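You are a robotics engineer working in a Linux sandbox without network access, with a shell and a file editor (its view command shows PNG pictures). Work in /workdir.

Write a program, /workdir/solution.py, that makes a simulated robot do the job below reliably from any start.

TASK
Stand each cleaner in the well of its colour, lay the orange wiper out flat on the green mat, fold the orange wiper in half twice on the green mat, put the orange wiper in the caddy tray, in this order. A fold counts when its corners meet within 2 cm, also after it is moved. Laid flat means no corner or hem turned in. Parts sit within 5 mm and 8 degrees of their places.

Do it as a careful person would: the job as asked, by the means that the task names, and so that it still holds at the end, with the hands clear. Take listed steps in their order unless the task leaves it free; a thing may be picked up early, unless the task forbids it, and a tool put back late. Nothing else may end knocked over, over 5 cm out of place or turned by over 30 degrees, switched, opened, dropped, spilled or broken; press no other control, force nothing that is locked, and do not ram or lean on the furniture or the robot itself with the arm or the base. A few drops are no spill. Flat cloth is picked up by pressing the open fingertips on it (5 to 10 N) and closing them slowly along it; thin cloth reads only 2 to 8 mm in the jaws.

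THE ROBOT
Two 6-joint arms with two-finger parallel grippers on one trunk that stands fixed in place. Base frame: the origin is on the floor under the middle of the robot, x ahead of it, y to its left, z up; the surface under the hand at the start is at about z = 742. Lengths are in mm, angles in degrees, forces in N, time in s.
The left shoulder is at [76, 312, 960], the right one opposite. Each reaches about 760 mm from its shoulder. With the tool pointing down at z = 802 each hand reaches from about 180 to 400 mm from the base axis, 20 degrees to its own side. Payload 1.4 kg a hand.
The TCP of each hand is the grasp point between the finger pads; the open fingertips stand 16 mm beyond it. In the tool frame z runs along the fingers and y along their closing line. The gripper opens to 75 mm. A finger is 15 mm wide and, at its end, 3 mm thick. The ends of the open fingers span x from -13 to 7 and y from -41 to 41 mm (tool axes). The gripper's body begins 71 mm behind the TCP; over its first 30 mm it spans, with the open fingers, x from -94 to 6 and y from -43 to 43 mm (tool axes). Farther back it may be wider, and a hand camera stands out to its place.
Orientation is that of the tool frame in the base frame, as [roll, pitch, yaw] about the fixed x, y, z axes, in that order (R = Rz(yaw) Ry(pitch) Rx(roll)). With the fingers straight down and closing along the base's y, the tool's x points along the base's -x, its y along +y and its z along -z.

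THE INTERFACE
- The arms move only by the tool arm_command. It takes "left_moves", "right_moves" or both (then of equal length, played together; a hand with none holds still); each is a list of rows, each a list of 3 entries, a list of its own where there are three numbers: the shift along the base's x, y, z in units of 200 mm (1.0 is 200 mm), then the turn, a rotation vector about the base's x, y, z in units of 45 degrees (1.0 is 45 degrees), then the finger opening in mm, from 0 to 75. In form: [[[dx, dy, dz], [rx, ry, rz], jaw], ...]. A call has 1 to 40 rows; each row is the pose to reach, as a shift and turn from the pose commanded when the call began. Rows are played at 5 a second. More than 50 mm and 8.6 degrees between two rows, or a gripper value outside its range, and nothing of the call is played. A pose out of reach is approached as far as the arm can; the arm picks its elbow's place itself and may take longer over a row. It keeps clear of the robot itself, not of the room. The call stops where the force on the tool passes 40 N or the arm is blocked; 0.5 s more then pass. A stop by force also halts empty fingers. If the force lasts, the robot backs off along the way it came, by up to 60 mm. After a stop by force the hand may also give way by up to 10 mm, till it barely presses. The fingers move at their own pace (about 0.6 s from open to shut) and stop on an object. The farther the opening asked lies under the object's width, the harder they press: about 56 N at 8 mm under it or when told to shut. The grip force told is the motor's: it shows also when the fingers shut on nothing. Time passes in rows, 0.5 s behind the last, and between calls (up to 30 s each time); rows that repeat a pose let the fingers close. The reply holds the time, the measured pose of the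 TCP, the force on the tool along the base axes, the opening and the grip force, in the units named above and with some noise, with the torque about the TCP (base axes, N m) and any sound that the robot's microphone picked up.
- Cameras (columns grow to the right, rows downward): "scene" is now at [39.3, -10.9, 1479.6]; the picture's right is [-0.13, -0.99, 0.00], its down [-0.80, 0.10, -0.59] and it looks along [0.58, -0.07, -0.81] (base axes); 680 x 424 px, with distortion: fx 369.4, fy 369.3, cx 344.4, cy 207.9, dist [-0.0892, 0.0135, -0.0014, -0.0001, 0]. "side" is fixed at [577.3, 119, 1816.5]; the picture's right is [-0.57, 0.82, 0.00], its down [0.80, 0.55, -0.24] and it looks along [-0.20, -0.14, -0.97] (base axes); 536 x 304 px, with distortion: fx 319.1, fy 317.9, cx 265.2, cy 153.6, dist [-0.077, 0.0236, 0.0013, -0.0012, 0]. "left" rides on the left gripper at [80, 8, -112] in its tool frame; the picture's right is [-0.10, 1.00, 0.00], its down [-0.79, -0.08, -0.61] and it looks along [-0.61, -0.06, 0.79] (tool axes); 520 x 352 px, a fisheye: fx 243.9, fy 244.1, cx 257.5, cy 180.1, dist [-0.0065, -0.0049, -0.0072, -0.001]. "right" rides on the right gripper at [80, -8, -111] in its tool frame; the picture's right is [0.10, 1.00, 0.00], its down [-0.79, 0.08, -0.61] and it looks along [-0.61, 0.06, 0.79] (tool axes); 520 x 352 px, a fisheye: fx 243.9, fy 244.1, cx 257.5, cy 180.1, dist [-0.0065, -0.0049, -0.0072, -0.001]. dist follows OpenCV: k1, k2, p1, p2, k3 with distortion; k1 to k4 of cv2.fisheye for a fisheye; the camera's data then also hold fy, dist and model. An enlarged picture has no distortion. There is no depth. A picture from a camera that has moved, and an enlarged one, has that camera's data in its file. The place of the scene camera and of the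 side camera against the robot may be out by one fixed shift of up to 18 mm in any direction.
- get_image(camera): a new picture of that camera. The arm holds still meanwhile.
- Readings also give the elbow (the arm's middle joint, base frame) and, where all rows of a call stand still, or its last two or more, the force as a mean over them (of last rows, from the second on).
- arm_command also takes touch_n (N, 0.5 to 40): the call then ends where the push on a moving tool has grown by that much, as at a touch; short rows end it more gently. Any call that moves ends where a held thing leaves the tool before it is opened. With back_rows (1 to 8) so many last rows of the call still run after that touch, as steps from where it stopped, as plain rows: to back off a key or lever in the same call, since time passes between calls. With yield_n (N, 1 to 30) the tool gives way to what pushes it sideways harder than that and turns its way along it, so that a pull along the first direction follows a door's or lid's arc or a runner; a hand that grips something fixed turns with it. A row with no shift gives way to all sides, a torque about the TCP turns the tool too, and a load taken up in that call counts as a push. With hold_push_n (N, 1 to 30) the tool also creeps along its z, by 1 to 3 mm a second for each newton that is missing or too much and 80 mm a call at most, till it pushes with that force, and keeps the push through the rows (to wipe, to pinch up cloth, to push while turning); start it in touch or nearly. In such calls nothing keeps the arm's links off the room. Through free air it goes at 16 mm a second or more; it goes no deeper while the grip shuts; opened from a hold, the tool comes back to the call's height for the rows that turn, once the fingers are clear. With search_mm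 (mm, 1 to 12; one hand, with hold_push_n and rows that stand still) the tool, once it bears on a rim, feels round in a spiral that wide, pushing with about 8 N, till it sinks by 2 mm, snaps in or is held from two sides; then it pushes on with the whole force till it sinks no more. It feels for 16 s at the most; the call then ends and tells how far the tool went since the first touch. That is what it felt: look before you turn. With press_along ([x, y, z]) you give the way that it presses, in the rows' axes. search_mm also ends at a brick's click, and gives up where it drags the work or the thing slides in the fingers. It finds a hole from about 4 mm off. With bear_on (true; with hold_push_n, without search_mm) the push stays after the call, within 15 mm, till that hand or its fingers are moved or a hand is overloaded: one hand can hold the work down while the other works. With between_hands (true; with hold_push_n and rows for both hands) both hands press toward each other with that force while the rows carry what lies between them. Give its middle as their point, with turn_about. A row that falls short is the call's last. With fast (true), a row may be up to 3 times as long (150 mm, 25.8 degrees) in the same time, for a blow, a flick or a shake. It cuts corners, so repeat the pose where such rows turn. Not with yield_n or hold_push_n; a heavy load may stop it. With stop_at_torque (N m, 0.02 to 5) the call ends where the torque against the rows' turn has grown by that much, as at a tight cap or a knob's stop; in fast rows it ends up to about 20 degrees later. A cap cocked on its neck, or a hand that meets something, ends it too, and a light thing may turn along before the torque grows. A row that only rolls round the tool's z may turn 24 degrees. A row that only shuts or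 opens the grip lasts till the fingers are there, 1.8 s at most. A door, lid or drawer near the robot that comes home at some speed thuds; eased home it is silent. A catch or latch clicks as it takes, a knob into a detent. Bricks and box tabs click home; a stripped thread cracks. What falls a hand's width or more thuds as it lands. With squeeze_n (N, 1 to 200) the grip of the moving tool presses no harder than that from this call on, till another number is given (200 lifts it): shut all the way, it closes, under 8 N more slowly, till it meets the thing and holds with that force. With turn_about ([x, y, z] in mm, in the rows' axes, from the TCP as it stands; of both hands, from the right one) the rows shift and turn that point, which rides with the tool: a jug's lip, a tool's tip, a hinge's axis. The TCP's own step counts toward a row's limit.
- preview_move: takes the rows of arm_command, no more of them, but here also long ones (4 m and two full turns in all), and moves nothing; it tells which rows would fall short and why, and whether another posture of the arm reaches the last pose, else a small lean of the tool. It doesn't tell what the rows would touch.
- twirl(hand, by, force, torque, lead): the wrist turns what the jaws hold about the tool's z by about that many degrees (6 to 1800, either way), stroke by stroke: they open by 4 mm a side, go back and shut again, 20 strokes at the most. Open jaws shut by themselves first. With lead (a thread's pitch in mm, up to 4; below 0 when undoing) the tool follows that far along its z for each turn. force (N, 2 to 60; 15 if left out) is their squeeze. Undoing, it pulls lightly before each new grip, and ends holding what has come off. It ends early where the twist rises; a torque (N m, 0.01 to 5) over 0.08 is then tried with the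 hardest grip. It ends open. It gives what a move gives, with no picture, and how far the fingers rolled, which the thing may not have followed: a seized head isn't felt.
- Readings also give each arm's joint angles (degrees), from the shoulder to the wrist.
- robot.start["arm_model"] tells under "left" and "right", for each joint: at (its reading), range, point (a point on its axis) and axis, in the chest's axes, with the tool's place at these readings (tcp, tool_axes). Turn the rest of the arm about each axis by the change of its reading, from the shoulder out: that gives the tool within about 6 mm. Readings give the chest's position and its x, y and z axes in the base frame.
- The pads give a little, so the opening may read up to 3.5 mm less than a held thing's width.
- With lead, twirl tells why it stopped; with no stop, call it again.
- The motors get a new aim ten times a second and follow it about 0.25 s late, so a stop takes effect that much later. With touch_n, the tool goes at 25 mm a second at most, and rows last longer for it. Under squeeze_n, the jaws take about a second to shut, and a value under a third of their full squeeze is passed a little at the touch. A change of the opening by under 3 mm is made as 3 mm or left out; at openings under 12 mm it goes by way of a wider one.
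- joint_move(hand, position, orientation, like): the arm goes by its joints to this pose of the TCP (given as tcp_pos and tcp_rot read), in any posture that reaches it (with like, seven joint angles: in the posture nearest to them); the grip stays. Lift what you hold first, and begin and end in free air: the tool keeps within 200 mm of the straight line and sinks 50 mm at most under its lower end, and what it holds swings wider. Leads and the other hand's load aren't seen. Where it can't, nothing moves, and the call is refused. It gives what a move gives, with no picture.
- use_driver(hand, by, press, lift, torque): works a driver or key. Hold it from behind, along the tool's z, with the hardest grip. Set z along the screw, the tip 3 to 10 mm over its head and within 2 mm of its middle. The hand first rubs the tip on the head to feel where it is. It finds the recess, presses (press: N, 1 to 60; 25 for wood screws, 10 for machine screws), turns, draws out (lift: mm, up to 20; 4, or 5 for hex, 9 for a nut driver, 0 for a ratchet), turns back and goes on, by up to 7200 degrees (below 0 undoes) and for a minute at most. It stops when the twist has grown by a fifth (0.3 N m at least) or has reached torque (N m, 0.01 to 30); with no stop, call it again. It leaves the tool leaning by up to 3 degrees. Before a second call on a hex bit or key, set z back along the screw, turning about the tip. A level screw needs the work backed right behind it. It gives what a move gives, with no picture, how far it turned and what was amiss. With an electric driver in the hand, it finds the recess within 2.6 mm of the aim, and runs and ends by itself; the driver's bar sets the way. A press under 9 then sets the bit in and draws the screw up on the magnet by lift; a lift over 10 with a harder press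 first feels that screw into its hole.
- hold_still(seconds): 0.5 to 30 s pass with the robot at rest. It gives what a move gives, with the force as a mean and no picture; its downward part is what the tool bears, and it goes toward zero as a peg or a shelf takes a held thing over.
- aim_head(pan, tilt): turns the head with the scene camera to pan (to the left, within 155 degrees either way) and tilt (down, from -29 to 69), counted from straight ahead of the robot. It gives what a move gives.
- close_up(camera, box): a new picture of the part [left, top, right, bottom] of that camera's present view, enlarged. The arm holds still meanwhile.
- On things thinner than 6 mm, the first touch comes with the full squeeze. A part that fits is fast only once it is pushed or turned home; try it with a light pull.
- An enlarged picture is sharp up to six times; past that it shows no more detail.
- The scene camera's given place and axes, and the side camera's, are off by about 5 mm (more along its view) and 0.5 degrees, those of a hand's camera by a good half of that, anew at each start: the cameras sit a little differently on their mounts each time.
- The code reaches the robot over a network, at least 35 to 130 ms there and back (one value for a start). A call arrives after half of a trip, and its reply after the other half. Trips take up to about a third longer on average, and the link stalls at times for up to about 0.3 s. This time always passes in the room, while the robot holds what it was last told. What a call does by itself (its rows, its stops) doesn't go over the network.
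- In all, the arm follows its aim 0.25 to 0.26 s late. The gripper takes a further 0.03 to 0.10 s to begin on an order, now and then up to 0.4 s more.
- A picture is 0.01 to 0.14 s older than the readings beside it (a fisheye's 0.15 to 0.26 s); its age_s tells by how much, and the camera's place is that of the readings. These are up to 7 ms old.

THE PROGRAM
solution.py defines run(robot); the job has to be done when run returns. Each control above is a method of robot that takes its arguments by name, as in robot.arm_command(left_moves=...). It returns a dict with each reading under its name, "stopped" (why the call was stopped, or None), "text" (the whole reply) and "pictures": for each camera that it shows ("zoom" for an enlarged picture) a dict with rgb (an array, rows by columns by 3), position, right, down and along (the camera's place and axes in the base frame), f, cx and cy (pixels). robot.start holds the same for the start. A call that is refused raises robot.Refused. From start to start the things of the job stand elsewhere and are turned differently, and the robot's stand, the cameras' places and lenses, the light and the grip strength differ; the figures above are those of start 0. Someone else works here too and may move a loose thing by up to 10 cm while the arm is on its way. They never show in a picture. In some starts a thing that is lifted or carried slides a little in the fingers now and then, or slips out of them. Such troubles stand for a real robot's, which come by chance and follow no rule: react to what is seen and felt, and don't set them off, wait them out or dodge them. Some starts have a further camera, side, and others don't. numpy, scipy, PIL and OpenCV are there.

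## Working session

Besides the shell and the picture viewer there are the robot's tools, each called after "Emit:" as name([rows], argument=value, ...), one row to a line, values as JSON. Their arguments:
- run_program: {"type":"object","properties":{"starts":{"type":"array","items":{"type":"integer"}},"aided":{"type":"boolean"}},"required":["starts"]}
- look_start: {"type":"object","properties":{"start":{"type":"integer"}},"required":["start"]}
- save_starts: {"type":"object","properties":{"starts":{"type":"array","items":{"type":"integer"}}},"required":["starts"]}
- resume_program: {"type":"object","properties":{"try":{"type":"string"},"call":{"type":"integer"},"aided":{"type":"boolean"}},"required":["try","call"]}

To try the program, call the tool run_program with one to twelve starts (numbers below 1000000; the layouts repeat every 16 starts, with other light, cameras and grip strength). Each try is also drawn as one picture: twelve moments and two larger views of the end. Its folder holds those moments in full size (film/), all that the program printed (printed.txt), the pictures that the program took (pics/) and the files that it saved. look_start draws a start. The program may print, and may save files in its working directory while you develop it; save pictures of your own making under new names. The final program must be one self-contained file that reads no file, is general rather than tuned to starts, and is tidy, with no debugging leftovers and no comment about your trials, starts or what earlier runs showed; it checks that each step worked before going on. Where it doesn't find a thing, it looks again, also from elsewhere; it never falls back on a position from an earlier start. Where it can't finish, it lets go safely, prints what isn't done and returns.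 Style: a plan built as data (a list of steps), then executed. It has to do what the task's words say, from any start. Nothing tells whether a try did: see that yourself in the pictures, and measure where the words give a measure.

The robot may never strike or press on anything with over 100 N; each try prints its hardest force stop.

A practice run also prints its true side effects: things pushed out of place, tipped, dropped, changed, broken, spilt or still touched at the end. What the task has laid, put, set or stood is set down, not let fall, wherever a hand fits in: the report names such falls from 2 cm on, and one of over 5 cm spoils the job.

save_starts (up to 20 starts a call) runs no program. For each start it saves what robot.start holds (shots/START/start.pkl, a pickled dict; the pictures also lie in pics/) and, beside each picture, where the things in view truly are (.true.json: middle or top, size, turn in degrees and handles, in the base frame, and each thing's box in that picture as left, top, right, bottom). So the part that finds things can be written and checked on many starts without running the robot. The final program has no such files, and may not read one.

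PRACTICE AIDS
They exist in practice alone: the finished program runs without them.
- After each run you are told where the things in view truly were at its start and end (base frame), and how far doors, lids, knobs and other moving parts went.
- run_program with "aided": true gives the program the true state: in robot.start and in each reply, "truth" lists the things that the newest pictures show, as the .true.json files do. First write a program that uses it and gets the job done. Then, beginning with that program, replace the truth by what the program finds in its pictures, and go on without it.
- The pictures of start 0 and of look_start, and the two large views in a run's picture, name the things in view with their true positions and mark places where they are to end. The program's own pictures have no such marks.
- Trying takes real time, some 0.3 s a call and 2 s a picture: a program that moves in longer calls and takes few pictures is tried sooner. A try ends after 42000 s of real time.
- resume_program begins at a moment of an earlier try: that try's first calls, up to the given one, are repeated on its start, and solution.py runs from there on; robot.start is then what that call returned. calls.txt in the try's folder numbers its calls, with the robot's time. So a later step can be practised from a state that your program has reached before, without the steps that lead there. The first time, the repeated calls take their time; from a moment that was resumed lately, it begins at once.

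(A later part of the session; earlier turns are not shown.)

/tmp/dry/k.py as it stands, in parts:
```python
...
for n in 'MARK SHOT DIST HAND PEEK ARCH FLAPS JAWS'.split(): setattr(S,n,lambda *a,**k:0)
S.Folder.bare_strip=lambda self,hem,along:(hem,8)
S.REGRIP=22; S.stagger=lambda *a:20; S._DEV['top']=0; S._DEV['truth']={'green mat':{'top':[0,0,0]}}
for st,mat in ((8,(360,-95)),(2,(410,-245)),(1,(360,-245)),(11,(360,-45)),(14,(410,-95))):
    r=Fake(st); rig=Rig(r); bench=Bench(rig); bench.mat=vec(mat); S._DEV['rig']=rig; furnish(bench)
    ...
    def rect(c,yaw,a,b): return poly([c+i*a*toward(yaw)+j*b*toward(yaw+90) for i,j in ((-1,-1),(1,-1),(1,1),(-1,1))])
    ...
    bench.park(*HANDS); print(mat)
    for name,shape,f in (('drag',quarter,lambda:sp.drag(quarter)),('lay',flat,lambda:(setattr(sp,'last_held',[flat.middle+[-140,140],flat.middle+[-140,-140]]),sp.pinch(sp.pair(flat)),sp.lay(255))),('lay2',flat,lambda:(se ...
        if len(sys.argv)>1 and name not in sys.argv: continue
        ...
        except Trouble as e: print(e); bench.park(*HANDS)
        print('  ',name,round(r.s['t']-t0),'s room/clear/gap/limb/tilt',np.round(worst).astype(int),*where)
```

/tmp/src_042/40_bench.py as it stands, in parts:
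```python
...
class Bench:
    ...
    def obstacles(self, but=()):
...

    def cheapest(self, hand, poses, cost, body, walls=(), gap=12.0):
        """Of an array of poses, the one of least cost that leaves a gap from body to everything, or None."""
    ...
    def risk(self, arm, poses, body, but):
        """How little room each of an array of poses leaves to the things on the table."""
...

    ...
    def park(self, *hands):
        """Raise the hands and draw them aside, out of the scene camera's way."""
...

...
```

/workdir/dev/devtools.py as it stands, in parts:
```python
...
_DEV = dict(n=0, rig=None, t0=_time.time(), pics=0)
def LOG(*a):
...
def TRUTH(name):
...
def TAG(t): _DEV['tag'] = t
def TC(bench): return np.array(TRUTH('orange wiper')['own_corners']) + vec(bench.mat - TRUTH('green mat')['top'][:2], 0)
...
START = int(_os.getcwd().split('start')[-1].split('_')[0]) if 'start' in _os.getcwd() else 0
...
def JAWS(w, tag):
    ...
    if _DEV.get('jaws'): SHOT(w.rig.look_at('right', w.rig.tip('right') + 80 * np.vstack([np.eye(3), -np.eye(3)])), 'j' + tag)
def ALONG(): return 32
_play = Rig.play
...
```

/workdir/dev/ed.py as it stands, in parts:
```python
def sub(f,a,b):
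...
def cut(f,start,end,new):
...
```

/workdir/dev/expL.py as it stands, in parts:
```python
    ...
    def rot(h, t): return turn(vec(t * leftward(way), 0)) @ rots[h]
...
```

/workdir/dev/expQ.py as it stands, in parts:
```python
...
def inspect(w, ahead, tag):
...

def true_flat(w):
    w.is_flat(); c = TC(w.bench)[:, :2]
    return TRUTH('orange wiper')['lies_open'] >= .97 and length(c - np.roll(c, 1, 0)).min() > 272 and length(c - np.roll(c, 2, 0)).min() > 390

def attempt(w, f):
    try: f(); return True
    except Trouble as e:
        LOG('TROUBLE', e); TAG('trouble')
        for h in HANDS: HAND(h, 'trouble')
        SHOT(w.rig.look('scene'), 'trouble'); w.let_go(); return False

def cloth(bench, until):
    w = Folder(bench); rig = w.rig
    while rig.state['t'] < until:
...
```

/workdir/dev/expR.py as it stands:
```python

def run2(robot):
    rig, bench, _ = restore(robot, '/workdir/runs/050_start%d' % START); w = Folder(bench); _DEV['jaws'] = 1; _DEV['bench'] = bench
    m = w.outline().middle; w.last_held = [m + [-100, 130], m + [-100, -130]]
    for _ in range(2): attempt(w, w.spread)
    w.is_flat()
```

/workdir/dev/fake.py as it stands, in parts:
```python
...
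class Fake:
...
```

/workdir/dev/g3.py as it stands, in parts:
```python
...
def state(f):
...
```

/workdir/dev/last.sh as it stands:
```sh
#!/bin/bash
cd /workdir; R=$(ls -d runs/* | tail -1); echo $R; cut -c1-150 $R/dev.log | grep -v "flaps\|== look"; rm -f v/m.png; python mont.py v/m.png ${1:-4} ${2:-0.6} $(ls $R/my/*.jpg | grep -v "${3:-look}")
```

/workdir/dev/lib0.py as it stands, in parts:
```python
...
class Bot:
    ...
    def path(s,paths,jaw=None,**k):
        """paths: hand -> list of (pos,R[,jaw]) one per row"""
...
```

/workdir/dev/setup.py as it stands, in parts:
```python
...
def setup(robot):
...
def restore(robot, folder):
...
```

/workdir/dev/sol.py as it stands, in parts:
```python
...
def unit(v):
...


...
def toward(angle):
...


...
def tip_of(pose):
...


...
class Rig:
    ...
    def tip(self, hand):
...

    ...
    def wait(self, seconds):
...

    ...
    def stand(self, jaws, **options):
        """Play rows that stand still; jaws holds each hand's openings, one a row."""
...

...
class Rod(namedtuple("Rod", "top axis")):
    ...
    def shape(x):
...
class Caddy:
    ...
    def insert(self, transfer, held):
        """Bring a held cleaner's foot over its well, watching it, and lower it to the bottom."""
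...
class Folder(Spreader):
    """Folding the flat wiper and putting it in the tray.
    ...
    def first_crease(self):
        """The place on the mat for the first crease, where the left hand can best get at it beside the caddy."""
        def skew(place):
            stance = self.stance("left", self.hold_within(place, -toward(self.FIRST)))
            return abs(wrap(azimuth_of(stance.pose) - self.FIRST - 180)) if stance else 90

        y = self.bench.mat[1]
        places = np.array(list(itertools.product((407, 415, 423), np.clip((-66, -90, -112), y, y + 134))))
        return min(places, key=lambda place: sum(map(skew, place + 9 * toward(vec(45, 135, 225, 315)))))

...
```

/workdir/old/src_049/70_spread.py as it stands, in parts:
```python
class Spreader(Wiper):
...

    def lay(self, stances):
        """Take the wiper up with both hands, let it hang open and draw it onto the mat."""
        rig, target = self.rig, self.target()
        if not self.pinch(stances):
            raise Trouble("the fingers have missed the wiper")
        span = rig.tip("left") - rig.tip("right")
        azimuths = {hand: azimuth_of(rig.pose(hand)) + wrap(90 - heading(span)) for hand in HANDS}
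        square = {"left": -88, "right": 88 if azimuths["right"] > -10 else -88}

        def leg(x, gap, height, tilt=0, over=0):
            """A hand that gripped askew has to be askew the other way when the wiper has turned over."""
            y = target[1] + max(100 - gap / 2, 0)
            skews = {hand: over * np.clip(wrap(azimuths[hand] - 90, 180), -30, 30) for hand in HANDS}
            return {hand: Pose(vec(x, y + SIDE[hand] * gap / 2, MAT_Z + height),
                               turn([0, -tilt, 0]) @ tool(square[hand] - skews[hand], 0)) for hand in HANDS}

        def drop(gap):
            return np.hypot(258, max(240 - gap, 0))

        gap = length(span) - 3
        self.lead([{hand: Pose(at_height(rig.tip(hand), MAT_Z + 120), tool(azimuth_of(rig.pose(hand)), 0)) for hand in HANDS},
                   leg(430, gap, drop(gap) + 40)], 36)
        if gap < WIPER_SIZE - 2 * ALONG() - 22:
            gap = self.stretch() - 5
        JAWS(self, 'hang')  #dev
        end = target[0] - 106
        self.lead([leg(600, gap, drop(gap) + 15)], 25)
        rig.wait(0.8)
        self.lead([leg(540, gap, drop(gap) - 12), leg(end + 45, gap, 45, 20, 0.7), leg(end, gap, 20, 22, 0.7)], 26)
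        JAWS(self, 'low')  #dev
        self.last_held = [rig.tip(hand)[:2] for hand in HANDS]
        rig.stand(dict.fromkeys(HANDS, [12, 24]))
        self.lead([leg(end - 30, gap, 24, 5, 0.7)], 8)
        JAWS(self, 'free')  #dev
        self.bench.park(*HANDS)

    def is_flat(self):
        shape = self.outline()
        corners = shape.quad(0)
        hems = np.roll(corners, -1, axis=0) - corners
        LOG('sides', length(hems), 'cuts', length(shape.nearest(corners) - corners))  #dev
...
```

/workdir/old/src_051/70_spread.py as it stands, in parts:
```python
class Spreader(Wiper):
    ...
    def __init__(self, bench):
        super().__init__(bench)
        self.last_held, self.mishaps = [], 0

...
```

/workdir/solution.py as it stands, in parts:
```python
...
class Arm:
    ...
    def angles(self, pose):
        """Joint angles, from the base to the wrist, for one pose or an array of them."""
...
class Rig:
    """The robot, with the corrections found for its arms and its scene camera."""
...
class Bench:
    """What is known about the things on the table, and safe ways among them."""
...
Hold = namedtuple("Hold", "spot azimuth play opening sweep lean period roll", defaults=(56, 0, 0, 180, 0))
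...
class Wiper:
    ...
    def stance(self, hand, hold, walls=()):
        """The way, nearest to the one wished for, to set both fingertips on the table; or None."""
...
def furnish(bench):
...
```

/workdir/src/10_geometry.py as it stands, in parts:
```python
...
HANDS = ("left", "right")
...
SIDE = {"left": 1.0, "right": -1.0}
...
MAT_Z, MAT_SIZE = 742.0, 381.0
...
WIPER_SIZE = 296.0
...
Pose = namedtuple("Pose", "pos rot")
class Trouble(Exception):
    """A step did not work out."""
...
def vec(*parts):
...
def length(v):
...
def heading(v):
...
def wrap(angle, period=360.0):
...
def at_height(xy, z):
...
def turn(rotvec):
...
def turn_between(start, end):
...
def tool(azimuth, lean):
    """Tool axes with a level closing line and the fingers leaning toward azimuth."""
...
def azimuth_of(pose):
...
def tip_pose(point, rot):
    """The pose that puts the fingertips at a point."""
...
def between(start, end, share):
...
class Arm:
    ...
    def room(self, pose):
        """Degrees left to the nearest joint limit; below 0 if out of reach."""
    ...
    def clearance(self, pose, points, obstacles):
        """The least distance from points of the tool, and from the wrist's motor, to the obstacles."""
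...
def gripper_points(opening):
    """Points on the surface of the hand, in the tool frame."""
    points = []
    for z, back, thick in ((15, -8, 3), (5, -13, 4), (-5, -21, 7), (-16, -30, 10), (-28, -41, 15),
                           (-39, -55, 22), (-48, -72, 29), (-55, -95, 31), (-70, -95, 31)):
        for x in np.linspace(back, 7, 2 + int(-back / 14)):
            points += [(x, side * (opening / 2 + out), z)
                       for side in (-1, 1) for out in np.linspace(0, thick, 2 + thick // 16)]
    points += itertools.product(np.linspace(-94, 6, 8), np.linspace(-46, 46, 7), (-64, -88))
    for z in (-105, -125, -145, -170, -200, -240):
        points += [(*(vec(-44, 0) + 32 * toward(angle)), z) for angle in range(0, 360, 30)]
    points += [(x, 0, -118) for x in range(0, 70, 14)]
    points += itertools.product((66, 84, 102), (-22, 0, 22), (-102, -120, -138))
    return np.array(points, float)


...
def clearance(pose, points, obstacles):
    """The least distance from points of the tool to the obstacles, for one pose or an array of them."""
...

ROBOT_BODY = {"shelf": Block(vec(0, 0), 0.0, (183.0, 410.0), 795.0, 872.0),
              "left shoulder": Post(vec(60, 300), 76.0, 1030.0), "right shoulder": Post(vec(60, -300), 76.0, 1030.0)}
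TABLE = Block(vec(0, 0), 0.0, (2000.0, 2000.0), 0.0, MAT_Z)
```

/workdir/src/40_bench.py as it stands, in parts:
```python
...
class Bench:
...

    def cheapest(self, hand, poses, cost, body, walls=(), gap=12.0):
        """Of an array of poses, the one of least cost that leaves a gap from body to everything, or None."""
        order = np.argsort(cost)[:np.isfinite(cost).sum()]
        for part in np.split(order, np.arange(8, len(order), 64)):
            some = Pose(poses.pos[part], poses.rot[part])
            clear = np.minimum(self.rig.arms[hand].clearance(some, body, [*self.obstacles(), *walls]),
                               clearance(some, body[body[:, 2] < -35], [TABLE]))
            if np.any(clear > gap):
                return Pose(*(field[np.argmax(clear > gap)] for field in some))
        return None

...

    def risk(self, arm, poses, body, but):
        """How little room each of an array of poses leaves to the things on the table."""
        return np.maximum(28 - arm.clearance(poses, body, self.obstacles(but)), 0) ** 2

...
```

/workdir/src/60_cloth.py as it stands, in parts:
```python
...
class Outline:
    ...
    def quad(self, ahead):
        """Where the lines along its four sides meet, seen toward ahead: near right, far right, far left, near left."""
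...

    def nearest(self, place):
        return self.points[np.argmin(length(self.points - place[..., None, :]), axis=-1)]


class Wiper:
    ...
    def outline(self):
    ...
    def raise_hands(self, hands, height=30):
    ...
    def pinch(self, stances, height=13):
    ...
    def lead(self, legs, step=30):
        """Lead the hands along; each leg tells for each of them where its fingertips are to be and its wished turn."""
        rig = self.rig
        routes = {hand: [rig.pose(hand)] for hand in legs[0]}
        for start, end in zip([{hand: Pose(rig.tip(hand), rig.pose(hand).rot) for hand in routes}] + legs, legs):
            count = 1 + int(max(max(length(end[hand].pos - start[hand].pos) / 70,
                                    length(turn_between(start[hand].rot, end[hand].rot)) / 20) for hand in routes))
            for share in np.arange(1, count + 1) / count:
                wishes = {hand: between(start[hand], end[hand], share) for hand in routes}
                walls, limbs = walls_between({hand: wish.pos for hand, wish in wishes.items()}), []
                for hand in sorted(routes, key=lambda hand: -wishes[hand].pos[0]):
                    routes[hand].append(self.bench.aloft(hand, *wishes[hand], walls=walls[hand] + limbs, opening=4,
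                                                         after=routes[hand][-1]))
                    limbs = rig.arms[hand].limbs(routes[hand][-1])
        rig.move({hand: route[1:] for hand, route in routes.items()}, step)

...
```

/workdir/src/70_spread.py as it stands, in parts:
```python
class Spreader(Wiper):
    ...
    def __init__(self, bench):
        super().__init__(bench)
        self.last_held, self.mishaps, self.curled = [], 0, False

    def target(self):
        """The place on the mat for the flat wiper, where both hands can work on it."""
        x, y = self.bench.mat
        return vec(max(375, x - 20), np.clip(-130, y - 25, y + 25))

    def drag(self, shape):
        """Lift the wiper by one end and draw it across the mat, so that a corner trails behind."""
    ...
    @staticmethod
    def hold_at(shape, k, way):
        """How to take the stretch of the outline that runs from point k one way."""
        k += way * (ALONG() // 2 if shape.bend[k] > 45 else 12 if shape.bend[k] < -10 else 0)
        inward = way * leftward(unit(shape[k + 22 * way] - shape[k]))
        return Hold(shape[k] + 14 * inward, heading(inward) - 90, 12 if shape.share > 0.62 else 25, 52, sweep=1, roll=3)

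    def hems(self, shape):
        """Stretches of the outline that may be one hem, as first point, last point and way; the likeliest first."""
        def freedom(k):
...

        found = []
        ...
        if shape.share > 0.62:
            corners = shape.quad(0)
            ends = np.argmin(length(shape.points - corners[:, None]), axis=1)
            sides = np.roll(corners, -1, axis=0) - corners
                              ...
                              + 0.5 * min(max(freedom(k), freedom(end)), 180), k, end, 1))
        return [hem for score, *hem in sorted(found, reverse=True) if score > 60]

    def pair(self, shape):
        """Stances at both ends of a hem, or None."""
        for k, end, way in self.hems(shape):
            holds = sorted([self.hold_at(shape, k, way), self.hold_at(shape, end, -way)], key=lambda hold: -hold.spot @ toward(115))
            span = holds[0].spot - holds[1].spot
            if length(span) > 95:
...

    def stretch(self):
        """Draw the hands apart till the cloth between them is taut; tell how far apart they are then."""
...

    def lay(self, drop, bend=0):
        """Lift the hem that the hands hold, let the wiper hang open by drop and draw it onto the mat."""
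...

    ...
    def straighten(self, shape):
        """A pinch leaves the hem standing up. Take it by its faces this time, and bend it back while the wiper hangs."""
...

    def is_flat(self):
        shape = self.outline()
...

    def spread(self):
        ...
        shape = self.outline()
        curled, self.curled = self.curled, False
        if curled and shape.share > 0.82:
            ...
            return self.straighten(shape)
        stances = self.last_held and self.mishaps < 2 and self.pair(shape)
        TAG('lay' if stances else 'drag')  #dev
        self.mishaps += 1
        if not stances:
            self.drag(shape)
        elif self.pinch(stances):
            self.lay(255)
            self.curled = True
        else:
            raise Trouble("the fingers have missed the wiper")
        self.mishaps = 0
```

```bash
cd /workdir && cp -r src old/src_053 && python - <<'E'
import sys; sys.path.insert(0,'dev')
from ed import *
f='src/10_geometry.py'
sub(f,'itertools.product((66, 84, 102), (-22, 0, 22), (-102, -120, -138))','itertools.product((62, 85, 108), (-28, -9, 9, 28), (-96, -119, -142))')
sub(f,'(183.0, 410.0), 795.0, 872.0)','(173.0, 410.0), 800.0, 868.0)')
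f='src/40_bench.py'
cut(f,'    def cheapest(','    def risk(','''    def cheapest(self, hand, poses, cost, body, walls=(), gap=12.0, after=None):
        """Of an array of poses, the one of least cost and risk that leaves a gap from body to everything, or None.

        The gap has to be there also on the way from the pose before."""
        order, best = np.argsort(cost)[:np.isfinite(cost).sum()], (np.inf, None)
        for part in np.split(order, np.arange(8, len(order), 48)):
            if not len(part) or cost[part[0]] >= best[0]:
                break
            some = Pose(poses.pos[part], poses.rot[part])
            way = [some] if after is None else [between(after, some, share) for share in (0.35, 0.7, 1)]
            arm = self.rig.arms[hand]
            clear = np.min([arm.clearance(pose, body, self.obstacles()) for pose in way], axis=0)
            least = np.min([clear, clearance(some, body[body[:, 2] < -35], [TABLE])]
                           + [arm.clearance(some, body, [wall]) for wall in walls], axis=0)
            total = np.where(least > gap, cost[part] + 1.5 * np.maximum(26 - clear, 0), np.inf)
            if total.min() < best[0]:
                best = total.min(), Pose(*(field[np.argmin(total)] for field in some))
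        return best[1]

    def aloft(self, hand, tip, rot, room=9.0, walls=(), opening=20, after=None):
        """A pose with the fingertips at a point, turned from rot, and from the pose before, as little as can be."""
        poses = tip_pose(tip, self.BENDS @ rot)
        cost = self.BEND_COST + 15 * np.maximum(room - self.rig.arms[hand].room(poses), 0)
        if after is not None:
            cost = cost + 0.7 * length(turn_between(after.rot, poses.rot))
        cost[cost > cost.min() + 120] = np.inf
        choice = functools.partial(self.cheapest, hand, poses, cost, gripper_points(opening))
        pose = choice(walls, 12, after) or choice(walls, 4, after) or choice((), 4, after) or choice((), 8)
        if pose is None:
            raise Trouble(f"the {hand} hand has no room at {np.round(tip)}")
        return pose

''')
f='src/70_spread.py'
cut(f,'    def lay(self, drop','    def is_flat(self):','''    def lay(self, stances):
        """Take the wiper up with both hands, let it hang open and draw it onto the mat, away from the robot."""
        rig, target = self.rig, self.target()
        if not self.pinch(stances):
            raise Trouble("the fingers have missed the wiper")
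        span = rig.tip("left") - rig.tip("right")
        azimuths = {hand: azimuth_of(rig.pose(hand)) + wrap(90 - heading(span)) for hand in HANDS}
        square = {"left": -88, "right": 88 if azimuths["right"] > -10 else -88}

        def leg(x, height, tilt=0, over=0.7):
            """A hand that gripped askew has to be askew the other way when the wiper has turned over."""
            y = target[1] + max(100 - gap / 2, 0)
            skews = {hand: over * np.clip(wrap(azimuths[hand] - 90, 180), -30, 30) for hand in HANDS}
            return {hand: Pose(vec(x, y + SIDE[hand] * gap / 2, MAT_Z + height),
                               turn([0, tilt, 0]) @ tool(square[hand] - skews[hand], 0)) for hand in HANDS}

        def drop():
            return np.hypot(258, max(240 - gap, 0))

        gap = length(span) - 3
        self.lead([{hand: Pose(at_height(rig.tip(hand), MAT_Z + 120), tool(azimuth_of(rig.pose(hand)), 0)) for hand in HANDS},
                   leg(330, drop() + 40, over=0)], 36)
        if gap < WIPER_SIZE - 2 * ALONG() - 16:
            gap = self.stretch() - 5
        JAWS(self, 'hang')  #dev
        end = target[0] + 108
        self.lead([leg(205, drop() + 15, over=0)], 25)
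        rig.wait(0.8)
        JAWS(self, 'near')  #dev
        self.lead([leg(250, drop() - 12, over=0), leg(end - 45, 45, 15), leg(end, 14, 10)], 26)
        JAWS(self, 'low')  #dev
        self.last_held = [rig.tip(hand)[:2] for hand in HANDS]
        rig.stand(dict.fromkeys(HANDS, [12, 24]))
        JAWS(self, 'open')  #dev
        self.lead([leg(end + 46, 10, -8)], 9)
        JAWS(self, 'free')  #dev
        self.raise_hands(HANDS, 45)
        self.bench.park(*HANDS)

''')
cut(f,'        curled, self.curled =','        self.mishaps = 0','''        stances = self.last_held and self.mishaps < 2 and self.pair(shape)
        TAG('lay' if stances else 'drag')  #dev
        self.mishaps += 1
        if stances:
            self.lay(stances)
        else:
            self.drag(shape)
''')
sub(f,'self.last_held, self.mishaps, self.curled = [], 0, False','self.last_held, self.mishaps = [], 0')
sub(f,'''        x, y = self.bench.mat
        return vec(max(375, x - 20), np.clip''','''        x, y = self.bench.mat
        return vec(max(383, x - 22), np.clip''')
sub('src/60_cloth.py','''walls=walls[hand] + limbs, opening=4,
                                                         after=routes[hand][-1]))''','''walls=walls[hand] + limbs,
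                                                         opening=rig.jaw[hand] + 4, after=routes[hand][-1]))''')
open('dev/expR.py','w').write('''
def run2(robot):
    rig, bench, _ = restore(robot, '/workdir/runs/050_start%d' % START); w = Folder(bench); _DEV['jaws'] = 1; _DEV['bench'] = bench
    m = w.outline().middle; w.last_held = [m + [100, 130], m + [100, -130]]
    for _ in range(2): attempt(w, w.spread)
    w.is_flat()
''')
E
./build.sh dev/devtools.py dev/setup.py dev/expQ.py dev/expR.py
cd /tmp/dry && python - <<'E'
s=open('k.py').read()
s=s.replace("sp.pinch(sp.pair(flat)),sp.lay(255)","sp.lay(sp.pair(flat))").replace("lambda:(sp.pinch(sp.pair(slim)),sp.lay(255))","lambda:sp.lay(sp.pair(slim))").replace("('edge',flat,lambda:sp.straighten(rect(sp.target()+[12,0],0,141,146))),","")
s=s.replace("S.Folder.bare_strip=","""if os.environ.get('V'): S.JAWS=lambda w,tag:print('      ',tag,*[f"{h[0]} {w.rig.tip(h).round()} az {azimuth_of(w.rig.pose(h)):.0f} dir {np.degrees(np.arcsin(w.rig.pose(h).rot[:2,2])).round()}" for h in HANDS]); S.PEEK=lambda w,tag,h:S.JAWS(w,tag)
S.Folder.bare_strip=""").replace("'s room/clear/gap/limb/tilt'","f's cpu {time.time()-t:.0f} room/clear/gap/limb/tilt'")
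open('k.py','w').write(s)
E
V=1 python k.py lay2 | grep -v "hang\|open"; python k.py fold1 fold2 stow
```

```text
(360, -95)
       near l [ 205.   -7. 1015.] az -87 dir [ 10. -11.] r [ 205. -233. 1015.] az 86 dir [18. 10.]
       low l [491.  -7. 756.] az -98 dir [ 3. -6.] r [ 491. -233.  756.] az 88 dir [-10.  -0.]
       free l [537.  -7. 752.] az -86 dir [14. -8.] r [ 537. -233.  752.] az 88 dir [ 8. -0.]
   lay2 33 s cpu 3 room/clear/gap/limb/tilt [  5  16  37  11 -21]     
(410, -245)
       near l [ 205. -107. 1015.] az -86 dir [ 13. -16.] r [ 205. -332. 1015.] az 75 dir [28.  5.]
       low l [ 496. -107.  756.] az -65 dir [ 32. -10.] r [ 496. -332.  756.] az 88 dir [-10.   0.]
       free l [ 542. -107.  752.] az -45 dir [ 37. -11.] r [ 542. -332.  752.] az 88 dir [8. 0.]
   lay2 35 s cpu 3 room/clear/gap/limb/tilt [  9   5  35   4 -41]     
(360, -245)
       near l [ 205. -107. 1015.] az -86 dir [ 13. -16.] r [ 205. -332. 1015.] az 75 dir [28.  5.]
       low l [ 491. -107.  756.] az -138 dir [18. -6.] r [ 491. -332.  756.] az 88 dir [-10.   0.]
       free l [ 537. -107.  752.] az -104 dir [ 21. -18.] r [ 537. -332.  752.] az 88 dir [8. 0.]
   lay2 36 s cpu 4 room/clear/gap/limb/tilt [  7  14  34   2 -28]    l[ 279 -106  871] 
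(360, -45)
       near l [ 205.   43. 1015.] az -88 dir [ 3. -9.] r [ 205. -182. 1015.] az 87 dir [ 5. 14.]
       low l [491.  43. 756.] az -88 dir [-0. -2.] r [ 491. -183.  756.] az 89 dir [-13.   4.]
       free l [537.  43. 752.] az -87 dir [ 8. -5.] r [ 537. -183.  752.] az 88 dir [3. 1.]
   lay2 33 s cpu 3 room/clear/gap/limb/tilt [  2  16  39  12 -21] l[536  42 796]    
(410, -95)
       near l [ 205.   -7. 1015.] az -87 dir [ 10. -11.] r [ 205. -232. 1015.] az 86 dir [18. 10.]
       low l [496.  -7. 756.] az -88 dir [11. -4.] r [ 496. -233.  756.] az 88 dir [-10.  -0.]
       free l [542.  -7. 752.] az -86 dir [21. -7.] r [ 542. -233.  752.] az 88 dir [ 8. -0.]
   lay2 33 s cpu 3 room/clear/gap/limb/tilt [ 10  21  38   6 -22]     
(360, -95)
   fold1 31 s cpu 3 room/clear/gap/limb/tilt [  7  17  44  -8 -35]    r[ 521 -154  768] 
the lower hem does not come to light
   fold2 14 s cpu 0 room/clear/gap/limb/tilt [15 92 99 99  0]    r[ 521 -154  768] 
   stow 25 s cpu 1 room/clear/gap/limb/tilt [ 15  13  99  99 -10]    r[ 521 -154  768] 
(410, -245)
   fold1 31 s cpu 3 room/clear/gap/limb/tilt [  7  14  50 -12 -41]    r[ 521 -199  768] 
the lower hem does not come to light
   fold2 14 s cpu 0 room/clear/gap/limb/tilt [15 95 99 99  0]    r[ 521 -199  768] 
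   stow 25 s cpu 1 room/clear/gap/limb/tilt [  8  17  99  99 -15]    r[ 521 -199  768] 
(360, -245)
   fold1 32 s cpu 3 room/clear/gap/limb/tilt [  8  17  48 -13 -40]    r[ 520 -200  768] 
the lower hem does not come to light
   fold2 14 s cpu 0 room/clear/gap/limb/tilt [15 95 99 99  0]    r[ 520 -200  768] 
   stow 25 s cpu 1 room/clear/gap/limb/tilt [  8  12  99  99 -15]    r[ 520 -200  768] 
(360, -45)
   fold1 31 s cpu 3 room/clear/gap/limb/tilt [  9  17  44  -9 -35]    r[ 521 -134  768] 
the lower hem does not come to light
   fold2 14 s cpu 0 room/clear/gap/limb/tilt [15 77 99 99  0]    r[ 521 -134  768] 
   stow 25 s cpu 1 room/clear/gap/limb/tilt [ 15  13  99  99 -10]    r[ 521 -134  768] 
(410, -95)
   fold1 31 s cpu 2 room/clear/gap/limb/tilt [  7  17  44  -8 -35]    r[ 521 -154  768] 
the lower hem does not come to light
   fold2 14 s cpu 0 room/clear/gap/limb/tilt [15 92 99 99  0]    r[ 521 -154  768] 
   stow 25 s cpu 1 room/clear/gap/limb/tilt [ 15  17  99  99 -10]    r[ 521 -154  768] 
```

Emit:
resume_program(try="050_start33", call=266, aided=true)

```text
start 33: the program ran to its end; ended at 584 s after 51 calls; force stops 0; side effects: none; picture: runs/054_start33/film.png
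truly, at the start (base frame, mm): contact cleaner can middle [619.0, -45.0, 802.0], turned 47.0 degrees; alcohol bottle middle [634.0, 82.0, 790.0], turned 151.0 degrees; swab tube middle [627.0, -135.0, 785.0], turned 178.0 degrees; grease pen middle [486.0, 128.0, 795.0], turned -60.0 degrees; orange wiper middle [339.0, -208.0, 759.0], its own corners [[448.0, -200.0, 746.0], [380.0, -253.0, 743.0], [254.0, -195.0, 745.0], [343.0, -118.0, 757.0]], 27% lying open; green mat top [360.0, -245.0, 742.0], turned 90.0 degrees; caddy tray top [294.0, 80.0, 744.0], turned 90.0 degrees; blue lead middle [294.0, 383.0, 743.0]; brown lead middle [294.0, 485.0, 743.0]; blue plug middle [422.0, 407.0, 746.0], turned -90.0 degrees; brown plug middle [422.0, 461.0, 746.0], turned -90.0 degrees; blue plug middle [422.0, 359.0, 746.0], turned -90.0 degrees; black lead middle [294.0, 281.0, 743.0]; brown plug middle [422.0, 509.0, 746.0], turned -90.0 degrees; black plug middle [422.0, 305.0, 746.0], turned -90.0 degrees; black plug middle [422.0, 257.0, 746.0], turned -90.0 degrees
truly, at the end (base frame, mm): contact cleaner can middle [430.0, 146.0, 807.0], turned 8.0 degrees; alcohol bottle middle [429.0, 92.0, 795.0], turned 160.0 degrees; swab tube middle [428.0, 45.0, 790.0], turned -112.0 degrees; grease pen middle [427.0, 6.0, 800.0], turned -160.0 degrees; orange wiper middle [384.0, -213.0, 744.0], its own corners [[242.0, -68.0, 748.0], [236.0, -349.0, 743.0], [524.0, -358.0, 756.0], [510.0, -91.0, 761.0]], 96% lying open; green mat top [360.0, -245.0, 742.0], turned 90.0 degrees; caddy tray top [299.0, 81.0, 744.0], turned 89.0 degrees; brown lead middle [294.0, 485.0, 743.0]; blue lead middle [294.0, 383.0, 743.0]; brown plug middle [422.0, 509.0, 746.0], turned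 -90.0 degrees; brown plug middle [422.0, 461.0, 746.0], turned -90.0 degrees; blue plug middle [422.0, 407.0, 746.0], turned -90.0 degrees; blue plug middle [422.0, 359.0, 746.0], turned -90.0 degrees; black lead middle [294.0, 281.0, 743.0]; black plug middle [422.0, 305.0, 746.0], turned -90.0 degrees; blue work t-shirt middle [374.0, -766.0, 786.0], its own corners (two of the hem, then the upper outer ends) [[472.0, -809.0, 742.0], [440.0, -790.0, 741.0], [470.0, -726.0, 770.0], [470.0, -741.0, 744.0]], the middle of its top edge [315.0, -745.0, 819.0], 12% lying open
```

```bash
cd /workdir && dev/last.sh 6 0.55 "001_look\|jhang" | grep -v "tips\|hang C"
```

```text
runs/054_start33
[2 t479] PAIR [-27.9 241.4]
[6 t489] down [ 292.8 -355.   744. ] right tip [ 292.3 -355.5  747.5] az -29.1 lean -10.5 F [4.4, -0.7, 9.7] w 51.7 0.0
[6 t489] down [ 264.9 -113.6  744. ] left tip [ 265.  -113.3  747.1] az -76.9 lean 0.0 F [-0.5, 1.4, 9.2] w 52.1 0.1
[7 t492] shut right tip [ 300.  -339.6  747.1] az -27.8 lean -10.4 F [1.8, -5.4, 10.4] w 2.1 58.8
[7 t492] shut left tip [ 279.2 -108.3  746.4] az -75.9 lean -0.5 F [-5.7, 2.0, 8.8] w 2.1 57.8
[8 t494] NIP [2.1, 2.1]
[12 t501] near C [[203, -85, 1032], [184, -335, 995], [203, -406, 811], [206, -121, 766]] d [253, 198, 288, 268, 389, 314] top 1032.0 open 0.12
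[14 t507] low C [[492, -86, 781], [476, -313, 760], [289, -393, 743], [252, -112, 743]] d [228, 204, 283, 244, 370, 301] top 781.0 open 0.77
[16 t513] open C [[490, -78, 769], [475, -302, 764], [289, -393, 743], [252, -112, 743]] d [224, 208, 283, 241, 374, 293] top 773.0 open 0.78
[18 t516] free C [[537, -89, 752], [543, -312, 764], [289, -393, 743], [254, -112, 743]] d [223, 267, 283, 284, 392, 352] top 764.0 open 0.85
[25 t529] == lay 0.854 C [[534, -87, 752], [555, -319, 763], [285, -404, 743], [254, -112, 743]] d [233, 283, 293, 281, 403, 365] top 763.0 open 0.86
[25 t529] PAIR [-21.2 212.6]
[30 t542] down [ 289.3 -366.4  744. ] right tip [ 289.9 -365.6  747.9] az -77.4 lean -10.5 F [0.8, -1.8, 8.0] w 52.1 0.0
[30 t542] down [ 268.1 -153.8  744. ] left tip [ 269.1 -154.4  748.2] az -93.0 lean 10.3 F [-1.6, 3.7, 9.1] w 52.3 0.0
[31 t545] shut right tip [ 304.6 -359.8  747. ] az -77.1 lean -11.0 F [-4.9, -3.5, 10.1] w 2.2 58.0
[31 t545] shut left tip [ 286.6 -150.5  747.5] az -92.8 lean 9.3 F [-1.9, -2.9, 10.8] w 2.3 14.3
[32 t547] NIP [2.2, 2.3]
[34 t552] stretch 13.5 gap 215.6
[37 t556] near C [[224, -87, 743], [232, -364, 763], [222, -362, 1027], [192, -104, 1006]] d [277, 264, 260, 265, 395, 358] top 1038.0 open 0.12
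[38 t556]   near left 11.9 seat grease pen [460.0, -119.0, 777.0]
[39 t564] low C [[238, -73, 748], [234, -353, 743], [493, -361, 753], [476, -111, 745]] d [280, 259, 250, 241, 384, 342] top 776.0 open 0.87
[41 t570] open C [[238, -73, 748], [234, -353, 743], [484, -357, 758], [467, -124, 747]] d [280, 250, 233, 234, 375, 326] top 768.0 open 0.91
[42 t570]   near left 12.8 wells [507.0, -121.0, 754.0]
[43 t573] free C [[240, -72, 748], [234, -353, 743], [529, -363, 745], [508, -95, 761]] d [281, 295, 269, 269, 410, 376] top 761.0 open 0.96
[48 t584] == lay 0.952 C [[240, -72, 748], [234, -353, 743], [522, -362, 756], [508, -95, 761]] d [281, 288, 267, 269, 404, 376] top 761.0 open 0.96
[48 t584] sides [298.  278.8 291.6 291.6] cuts [ 8.5  1.  13.7  4.3]
```

View /workdir/v/m.png

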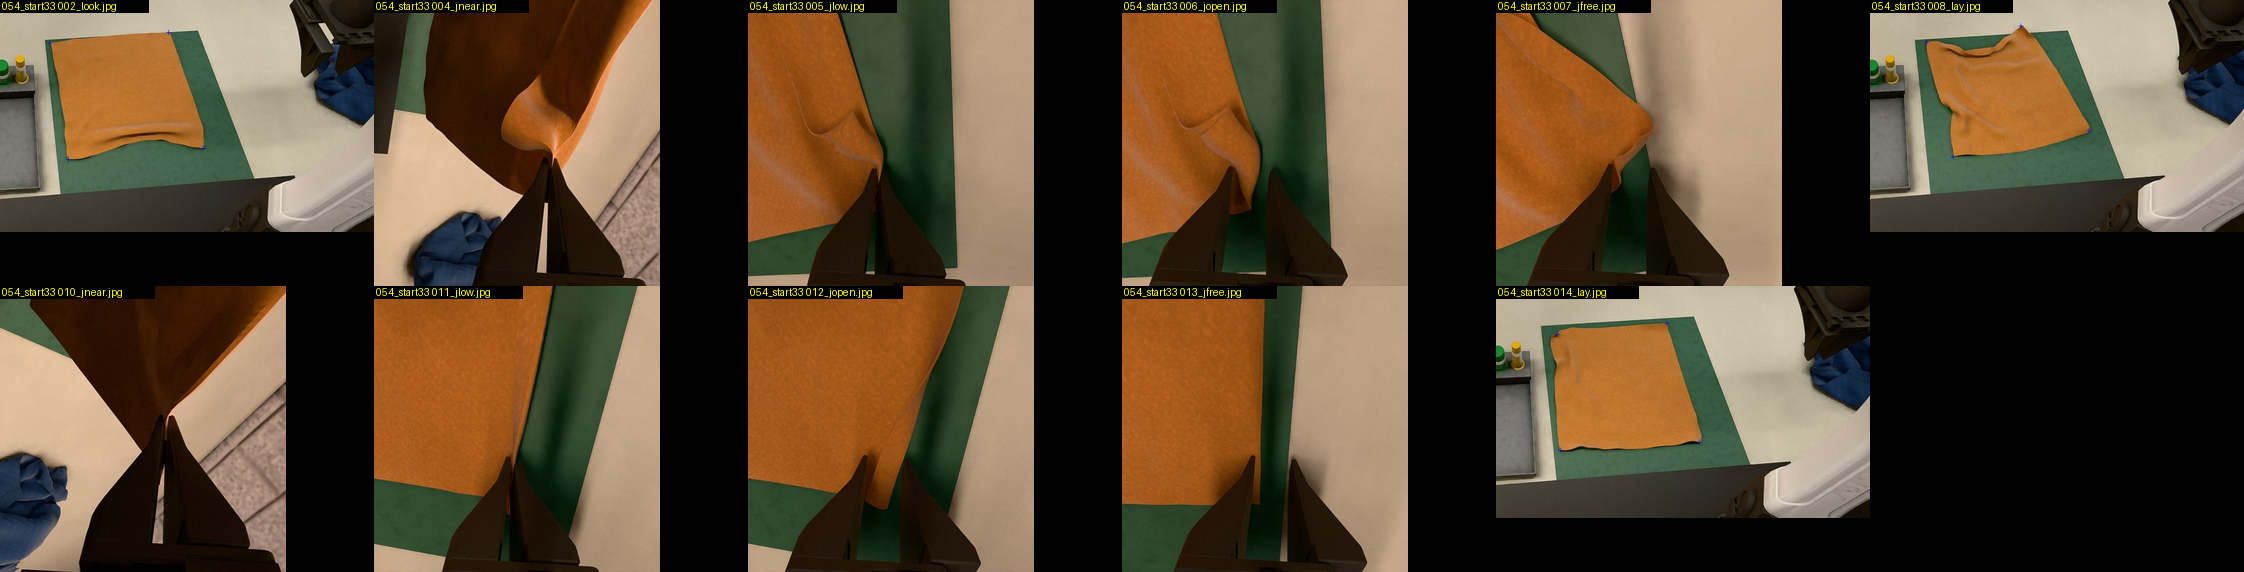

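```bash
cd /tmp/dry && cat > m.py <<'E'
import sys,time; sys.path[:0]=['/workdir','/workdir/dev']
import solution as S, numpy as np, os
from fake import Fake
from solution import *
mat=(360,-245)
r=Fake(1); rig=Rig(r); bench=Bench(rig); bench.mat=vec(mat); S._DEV['rig']=rig; furnish(bench); w=Folder(bench)
xs=np.array([225,235,245,255,270,290,320,360]); print(xs)
for hand,ys in (('right',(-180,-240,-300,-340,-380)),('left',(-60,-110,-160))):
  for az in (-70,-90,-110):
    for y in ys:
        row=[]
        for x in xs:
            s=w.stance(hand,Hold(vec(x,y),az,12,52,sweep=1,roll=3))
            row.append(f'{azimuth_of(s.pose):4.0f}/{np.degrees(np.arcsin(-s.pose.rot[2,0])):3.0f}' if s else '    -   ')
        print(hand,az,y,*row)
a=rig.arms['right']
for x in (250,290,350):
  for az in (-90,90): print(x,az,a.angles(tip_pose(vec(x,-340,744),tool(az,0))))
E
python m.py
```

```text
[225 235 245 255 270 290 320 360]
right -70 -180  -30/-25  -65/-25  -65/-25  -70/-15  -70/  0  110/  0  110/  0  110/  0
right -70 -240  -30/-25  -65/-25  -65/-25  -70/-15  -70/  0  110/  0  110/  0  110/  0
right -70 -300  -30/-25  -65/-25  -65/-25  -70/-15  -70/  0  110/  0  110/  0  110/  0
right -70 -340  -30/-25  -65/-25  -65/-25  -70/-15  -70/  0  -70/  0  110/-10  -70/  0
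right -70 -380  -30/-25  -65/-25  -70/-25  -70/-15  -70/  0  -70/  0  -70/  0  -70/  0
right -90 -180   30/-25   70/-25   85/-15   90/ -0   90/ -0   90/ -0   90/ -0   90/ -0
right -90 -240   30/-25   70/-25   85/-15   90/ -0   90/ -0   90/ -0   90/ -0   90/ -0
right -90 -300   30/-25   70/-25   85/-15   90/ -0   90/ -0   90/ -0   90/ -0   90/ -0
right -90 -340   30/-25   70/-25   85/-15   90/ -0   90/ -0   90/ -0   90/ -0   90/ -0
right -90 -380   30/-25   70/-25   80/-10   90/ -0   90/ -0   90/ -0   90/ -0   90/ -0
right -110 -180   30/-25   65/-25   70/-25   70/-15   70/  0   70/  0   70/  0   70/  0
right -110 -240   30/-25   65/-25   65/-25   70/-15   70/  0   70/  0   70/  0   70/  0
right -110 -300   30/-25   65/-25   65/-25   70/-15   70/  0   70/  0   70/  0   70/  0
right -110 -340   30/-25   65/-25   65/-25   70/  0   70/  0   70/  0   70/  0   70/  0
right -110 -380   30/-25   65/-25   65/-25   70/ -5   70/  0   70/  0   70/  0   70/  0
left -70 -60     -        -     -75/-10  -80/  0  -80/  0  -80/  0  -80/  0  -75/  0
left -70 -110     -       0/-20  -75/ -5  -75/ -5  -70/  0  -70/  0  -70/  5  -70/ 10
left -70 -160   30/-25   45/-25   45/-20  -75/ 10  -75/ 10  -70/ 10  -70/ 15  -70/ 20
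left -90 -60     -        -     -80/-10  -90/  0  -90/  0  -90/  0  -90/  0  -80/  5
left -90 -110    5/-25   10/-20  -75/ -5  -90/  0  -90/  0  -90/  0  -90/  5  -80/ 10
left -90 -160   30/-25   45/-25   45/-20  -90/ 10  -90/ 10  -90/ 10  -90/ 15  -80/ 20
left -110 -60     -        -     -85/-15  -90/  0  -95/ -0 -100/  0 -100/  0 -115/-10
left -110 -110    5/-25   10/-20  -75/ -5  -90/  0  -95/ -0 -110/  0 -115/  0   55/ -0
left -110 -160   30/-25   45/-25   45/-20  -95/ 10 -100/ 10 -110/ 15 -110/ 20   60/-10
250 -90 [-23.9  13.5 150.3  16.3   0.  -66.1]
250 90 [  1.2  10.6 154.4  15.    0.   88.8]
290 -90 [-20.1  19.2 141.4  19.4   0.  -69.9]
290 90 [  1.   16.9 145.   18.1   0.   89. ]
350 -90 [-16.2  27.7 126.9  25.4   0.  -73.8]
350 90 [  0.8  25.9 130.   24.1   0.   89.2]
```

```bash
cd /workdir && cat dev/expS.py; sed -n 16,50p dev/setup.py; cat dev/seq.py; python - <<'E'
import sys; sys.path.insert(0,'dev')
from ed import *
f='src/70_spread.py'
cut(f,'    def hold_at(shape','    def hems(','''    def hold_at(shape, k, end, way):
        """How to take, at point k, the stretch of the outline that runs from there one way to another point."""
        square, play = heading(shape[end] - shape[k]) + 90 * way, 10 if shape.share > 0.62 else 25
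        k += way * (ALONG(shape) // 2 if shape.bend[k] > 40 else 12 if shape.bend[k] < -10 else 0)
        inward = square + np.clip(wrap(heading(shape[k + 16 * way] - shape[k]) + 90 * way - square), -play, play)
        return Hold(shape[k] + 14 * toward(inward), inward - 90, play, 52, sweep=1, roll=3)

''')
sub(f,'[self.hold_at(shape, k, way), self.hold_at(shape, end, -way)], key=lambda hold: -hold.spot @ toward(115))','[self.hold_at(shape, k, end, way), self.hold_at(shape, end, k, -way)],\n                           key=lambda hold: -hold.spot @ toward(115))')
cut(f,'            corners = shape.quad(0)\n            ends','        return [hem','''            ends = shape.ends(0)
            sides = shape[np.roll(ends, -1)] - shape[ends]
            for k, end, side, opposite in zip(ends, np.roll(ends, -1), sides, np.roll(sides, 2, axis=0)):
                found.append((length(side - opposite) / 2 - 0.2 * abs(wrap(heading(side) + 90))
                              + 0.5 * min(max(freedom(k), freedom(end)), 180), k, end, 1))
''')
sub(f,'return vec(max(383, x - 22), np.clip','return vec(391, np.clip')
sub(f,'        x, y = self.bench.mat\n        return vec(391','        y = self.bench.mat[1]\n        return vec(391')
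sub('src/60_cloth.py','''    def nearest(self, place):''','''    def ends(self, ahead):
        """Its points that stand out farthest toward the corners of its quad."""
        corners = self.quad(ahead)
        outward = unit(corners - np.roll(corners, 1, axis=0)) + unit(corners - np.roll(corners, -1, axis=0))
        return np.argmax(self.points @ outward.T, axis=0)

    def nearest(self, place):''')
sub('dev/devtools.py','def ALONG(): return 32',"""def ALONG(shape=None):
    if shape: _DEV['along'] = 48 if START % 2 and shape.share > .8 else 32
    return _DEV['along']""")
open('dev/expS.py','w').write('''
def true_flat(w):
    w.is_flat(); c = TC(w.bench)[:, :2]
    return TRUTH('orange wiper')['lies_open'] >= .96 and length(c - np.roll(c, 1, 0)).min() > 272 and length(c - np.roll(c, 2, 0)).min() > 390

def run2(robot):
    rig, bench, _ = setup(robot); w = Folder(bench); until = rig.state['t'] + 520
    while rig.state['t'] < until:
        attempt(w, w.spread)
        if true_flat(w):
            LOG('FLAT')
            if attempt(w, w.fold_once): inspect(w, w.FIRST, 'half')
''')
E
./build.sh dev/devtools.py dev/setup.py dev/expQ.py dev/expS.py; cd /tmp/dry;  python k.py drag lay2 lay3
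```

```text
def cloth(bench, until):
    w = Folder(bench); rig = w.rig; good = 0; until -= 230
    while rig.state['t'] < until and good < 3:
        attempt(w, w.spread); _DEV['jaws'] = TRUTH('orange wiper')['lies_open'] >= .5
        if true_flat(w): LOG('FLAT'); good += 1
        t = TRUTH(n)
        if t: bench.things[n] = Post(vec(t['centre'][:2]) + d, t['size'][0] / 2, t['foot_top_z'][1])
    for h in HANDS: bench.true_arm(h)
    save(rig, bench)
    return rig, bench, w

def save(rig, bench):
    _pickle.dump(dict(errors={h: rig.arms[h].errors for h in HANDS}, scene=tuple(rig.scene_error), mat=bench.mat, yaw=bench.mat_yaw, things={k: (type(v).__name__, tuple(v)) for k, v in bench.things.items()}, truth=_DEV['truth']), open('state.pkl', 'wb'))

def restore(robot, folder):
    for cam in ('scene', 'left', 'right'):
        r = robot.get_image(camera=cam); robot.start.setdefault('pictures', {})[cam] = r['pictures'][cam]
        robot.start.update({k: v for k, v in r.items() if k != 'pictures'})
    rig = Rig(robot); bench = Bench(rig); w = Wiper(bench); s = _pickle.load(open(folder + '/state.pkl', 'rb'))
    for h in HANDS: rig.arms[h].errors = s['errors'][h]
    rig.scene_error = Pose(*s['scene']); bench.mat, bench.mat_yaw = s['mat'], s['yaw']; _DEV['truth'] = s['truth']; _DEV['rig'] = rig
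    bench.things = {k: globals()[n](*v) for k, (n, v) in s['things'].items()}; furnish(bench)
    return rig, bench, w

def run(robot):
    try: run2(robot)
    except Trouble as e:
        LOG('TROUBLE', e)
        for h in HANDS: HAND(h, 'end')
    except Exception:
        import traceback; LOG('CRASH', traceback.format_exc()); print('CRASH')
import sys,glob,re
for f in sorted(glob.glob(f'/workdir/runs/{sys.argv[1]}_*/dev.log'),key=lambda f:int(f.split('start')[1].split('/')[0])):
    out=[]
    for l in open(f):
        m=re.search(r'== (\w+) ([\d.]+) C .* d (\[.*\]) top .* open ([\d.]+)',l)
        if m and m[1] in('half','quarter'): d=eval(m[3]); out.append(f"{m[1][0].upper()}{sorted(d)[:2] if m[1]=='half' else max(d)}".replace(' ',''))
        elif m and m[1] not in('look','trouble'): out.append(f"{m[1][0]}{round(100*float(m[4]))}")
        elif 'TROUBLE' in l: out.append('!'+('miss' if 'missed' in l else 'slip' if 'left the tool' in l or 'slipped' in l else l.split('TROUBLE')[1].strip()[:34].replace(' ','_')))
        elif 'FLAT' in l: out.append('~F' if 'NEARLY' in l else 'F')
        elif 'SEATED' in l: out.append('|')
        elif 'CRASH' in l: out.append('CRASH')
    print(f.split('start')[1].split('/')[0],*out)
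(360, -95)
   drag 21 s cpu 1 room/clear/gap/limb/tilt [  9  15  99  99 -42]     
   lay2 33 s cpu 3 room/clear/gap/limb/tilt [  7  24  42   6 -21]     
   lay3 38 s cpu 4 room/clear/gap/limb/tilt [  2  19  54  -6 -28] l[544  15 796]   l[253 -32 793] 
(410, -245)
   drag 20 s cpu 1 room/clear/gap/limb/tilt [ 10  15  99  99 -35]     
   lay2 35 s cpu 3 room/clear/gap/limb/tilt [  9   5  35   8 -41]     
   lay3 38 s cpu 4 room/clear/gap/limb/tilt [  4  14  25  50 -38]     
(360, -245)
   drag 20 s cpu 1 room/clear/gap/limb/tilt [ 10  15  99  99 -35]     
   lay2 37 s cpu 3 room/clear/gap/limb/tilt [ -9  14  29   8 -36] l[ 472 -107  773]    
   lay3 40 s cpu 5 room/clear/gap/limb/tilt [-12  14  62  -1 -45] l[468 -83 775]   l[ 252 -123  786] 
(360, -45)
   drag 22 s cpu 1 room/clear/gap/limb/tilt [ 10  15  99  99 -50]     
   lay2 33 s cpu 2 room/clear/gap/limb/tilt [  0  24  36  13 -21] l[544  42 796]    
   lay3 37 s cpu 4 room/clear/gap/limb/tilt [ -7  28  35 -22 -41] r[ 506 -140  786]   l[ 302 -159  787] 
(410, -95)
   drag 21 s cpu 1 room/clear/gap/limb/tilt [  9  15  99  99 -42]     
   lay2 33 s cpu 3 room/clear/gap/limb/tilt [ 10  24  42   6 -21]     
   lay3 38 s cpu 4 room/clear/gap/limb/tilt [  9  19  54  -6 -28]    l[253 -32 793] 
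```

```bash
cd /workdir && python - <<'E'
import sys; sys.path.insert(0,'dev')
from ed import *
f='src/70_spread.py'
sub(f,'leg(end - 45, 45, 15), leg(end, 14, 10)], 26)','leg(end - 14, 45, 10), leg(end, 14, 5)], 26)')
sub(f,'''        self.lead([leg(end + 46, 10, -8)], 9)
        JAWS(self, 'free')  #dev
        self.raise_hands(HANDS, 45)
''','''        self.lead([leg(end + 46, 10, -8), leg(end + 46, 50, -8)], 10)
''')
E
./build.sh dev/devtools.py dev/setup.py dev/expQ.py dev/expS.py; cd /tmp/dry; cat > k2.py <<'E'
s=open('k.py').read()
s=s.replace("for st,mat in (","""_m=Rig.move
def mv(self,routes,*a,**k):
    if len(routes)==2:
        for h,r in routes.items():
            print('     ',h[0],*[f"{tip_of(p).astype(int)} {azimuth_of(p):.0f}/{np.degrees(np.arccos(-p.rot[2,2])):.0f} r{self.arms[h].room(p):.0f}" for p in (r if isinstance(r,list) else [r])])
    return _m(self,routes,*a,**k)
Rig.move=mv
for st,mat in [(8,eval(os.environ['M']))] or (""")
exec(s)
E
M=360,-45 python k2.py lay3; python k.py lay2
```

```text
(360, -45)
      r [ 503 -166  757] -5/6 r13
      l [ 277 -166  757] -75/35 r45
      l [ 302 -159  824] -74/39 r49 [ 302 -159  862] -74/42 r49 [ 307 -121  898] -77/28 r49 [313 -83 934] -77/28 r45 [318 -45 970] -80/28 r40 [ 324   -7 1006] -84/21 r20 [ 330   30 1042] -87/21 r12
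      r [ 506 -140  824] -40/8 r11 [ 506 -140  862] -55/5 r11 [ 470 -146  898] -72/5 r14 [ 435 -152  934] -73/28 r10 [ 400 -158  970] -69/35 r21 [ 365 -164 1006] -73/21 r11 [ 330 -170 1042] -89/15 r10
      l [ 267   30 1030] -87/15 r11 [ 205   30 1018] -88/10 r9
      r [ 267 -168 1030] -89/17 r12 [ 205 -166 1018] -80/21 r12
      l [ 227   30 1005] -88/10 r12 [250  29 991] -88/10 r15 [297  30 950] -84/9 r20 [344  30 909] -80/12 r32 [391  30 868] -76/12 r33 [438  30 827] -73/14 r26 [485  30 787] -70/20 r22 [499  30 756] -68/14 r16
      r [ 227 -166 1005] -84/16 r13 [ 250 -166  991] -89/15 r11 [ 297 -166  950] -87/14 r17 [ 344 -166  909] -85/13 r21 [ 391 -166  868] -84/12 r25 [ 438 -166  827] -81/14 r30 [ 485 -166  787] -79/15 r32 [ 499 -166  756] -80/16 r33
      l [545  30 752] -65/19 r24 [545  30 792] -65/19 r20
      r [ 545 -166  752] -82/14 r30 [ 545 -166  792] -82/14 r30
   lay3 36 s cpu 5 room/clear/gap/limb/tilt [ -7  28  35 -22 -41] r[ 506 -140  786]   l[ 302 -159  787] 
(360, -95)
   lay2 32 s cpu 4 room/clear/gap/limb/tilt [  8  24  39   6 -21]     
(410, -245)
   lay2 34 s cpu 4 room/clear/gap/limb/tilt [  9   5  32   8 -56]     l[541 -67 842]
(360, -245)
   lay2 34 s cpu 3 room/clear/gap/limb/tilt [  9  10  44   8 -33]     
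(360, -45)
   lay2 32 s cpu 3 room/clear/gap/limb/tilt [  9  24  37  11 -21]     
(410, -95)
   lay2 32 s cpu 3 room/clear/gap/limb/tilt [ 10  24  39   6 -21]     
```

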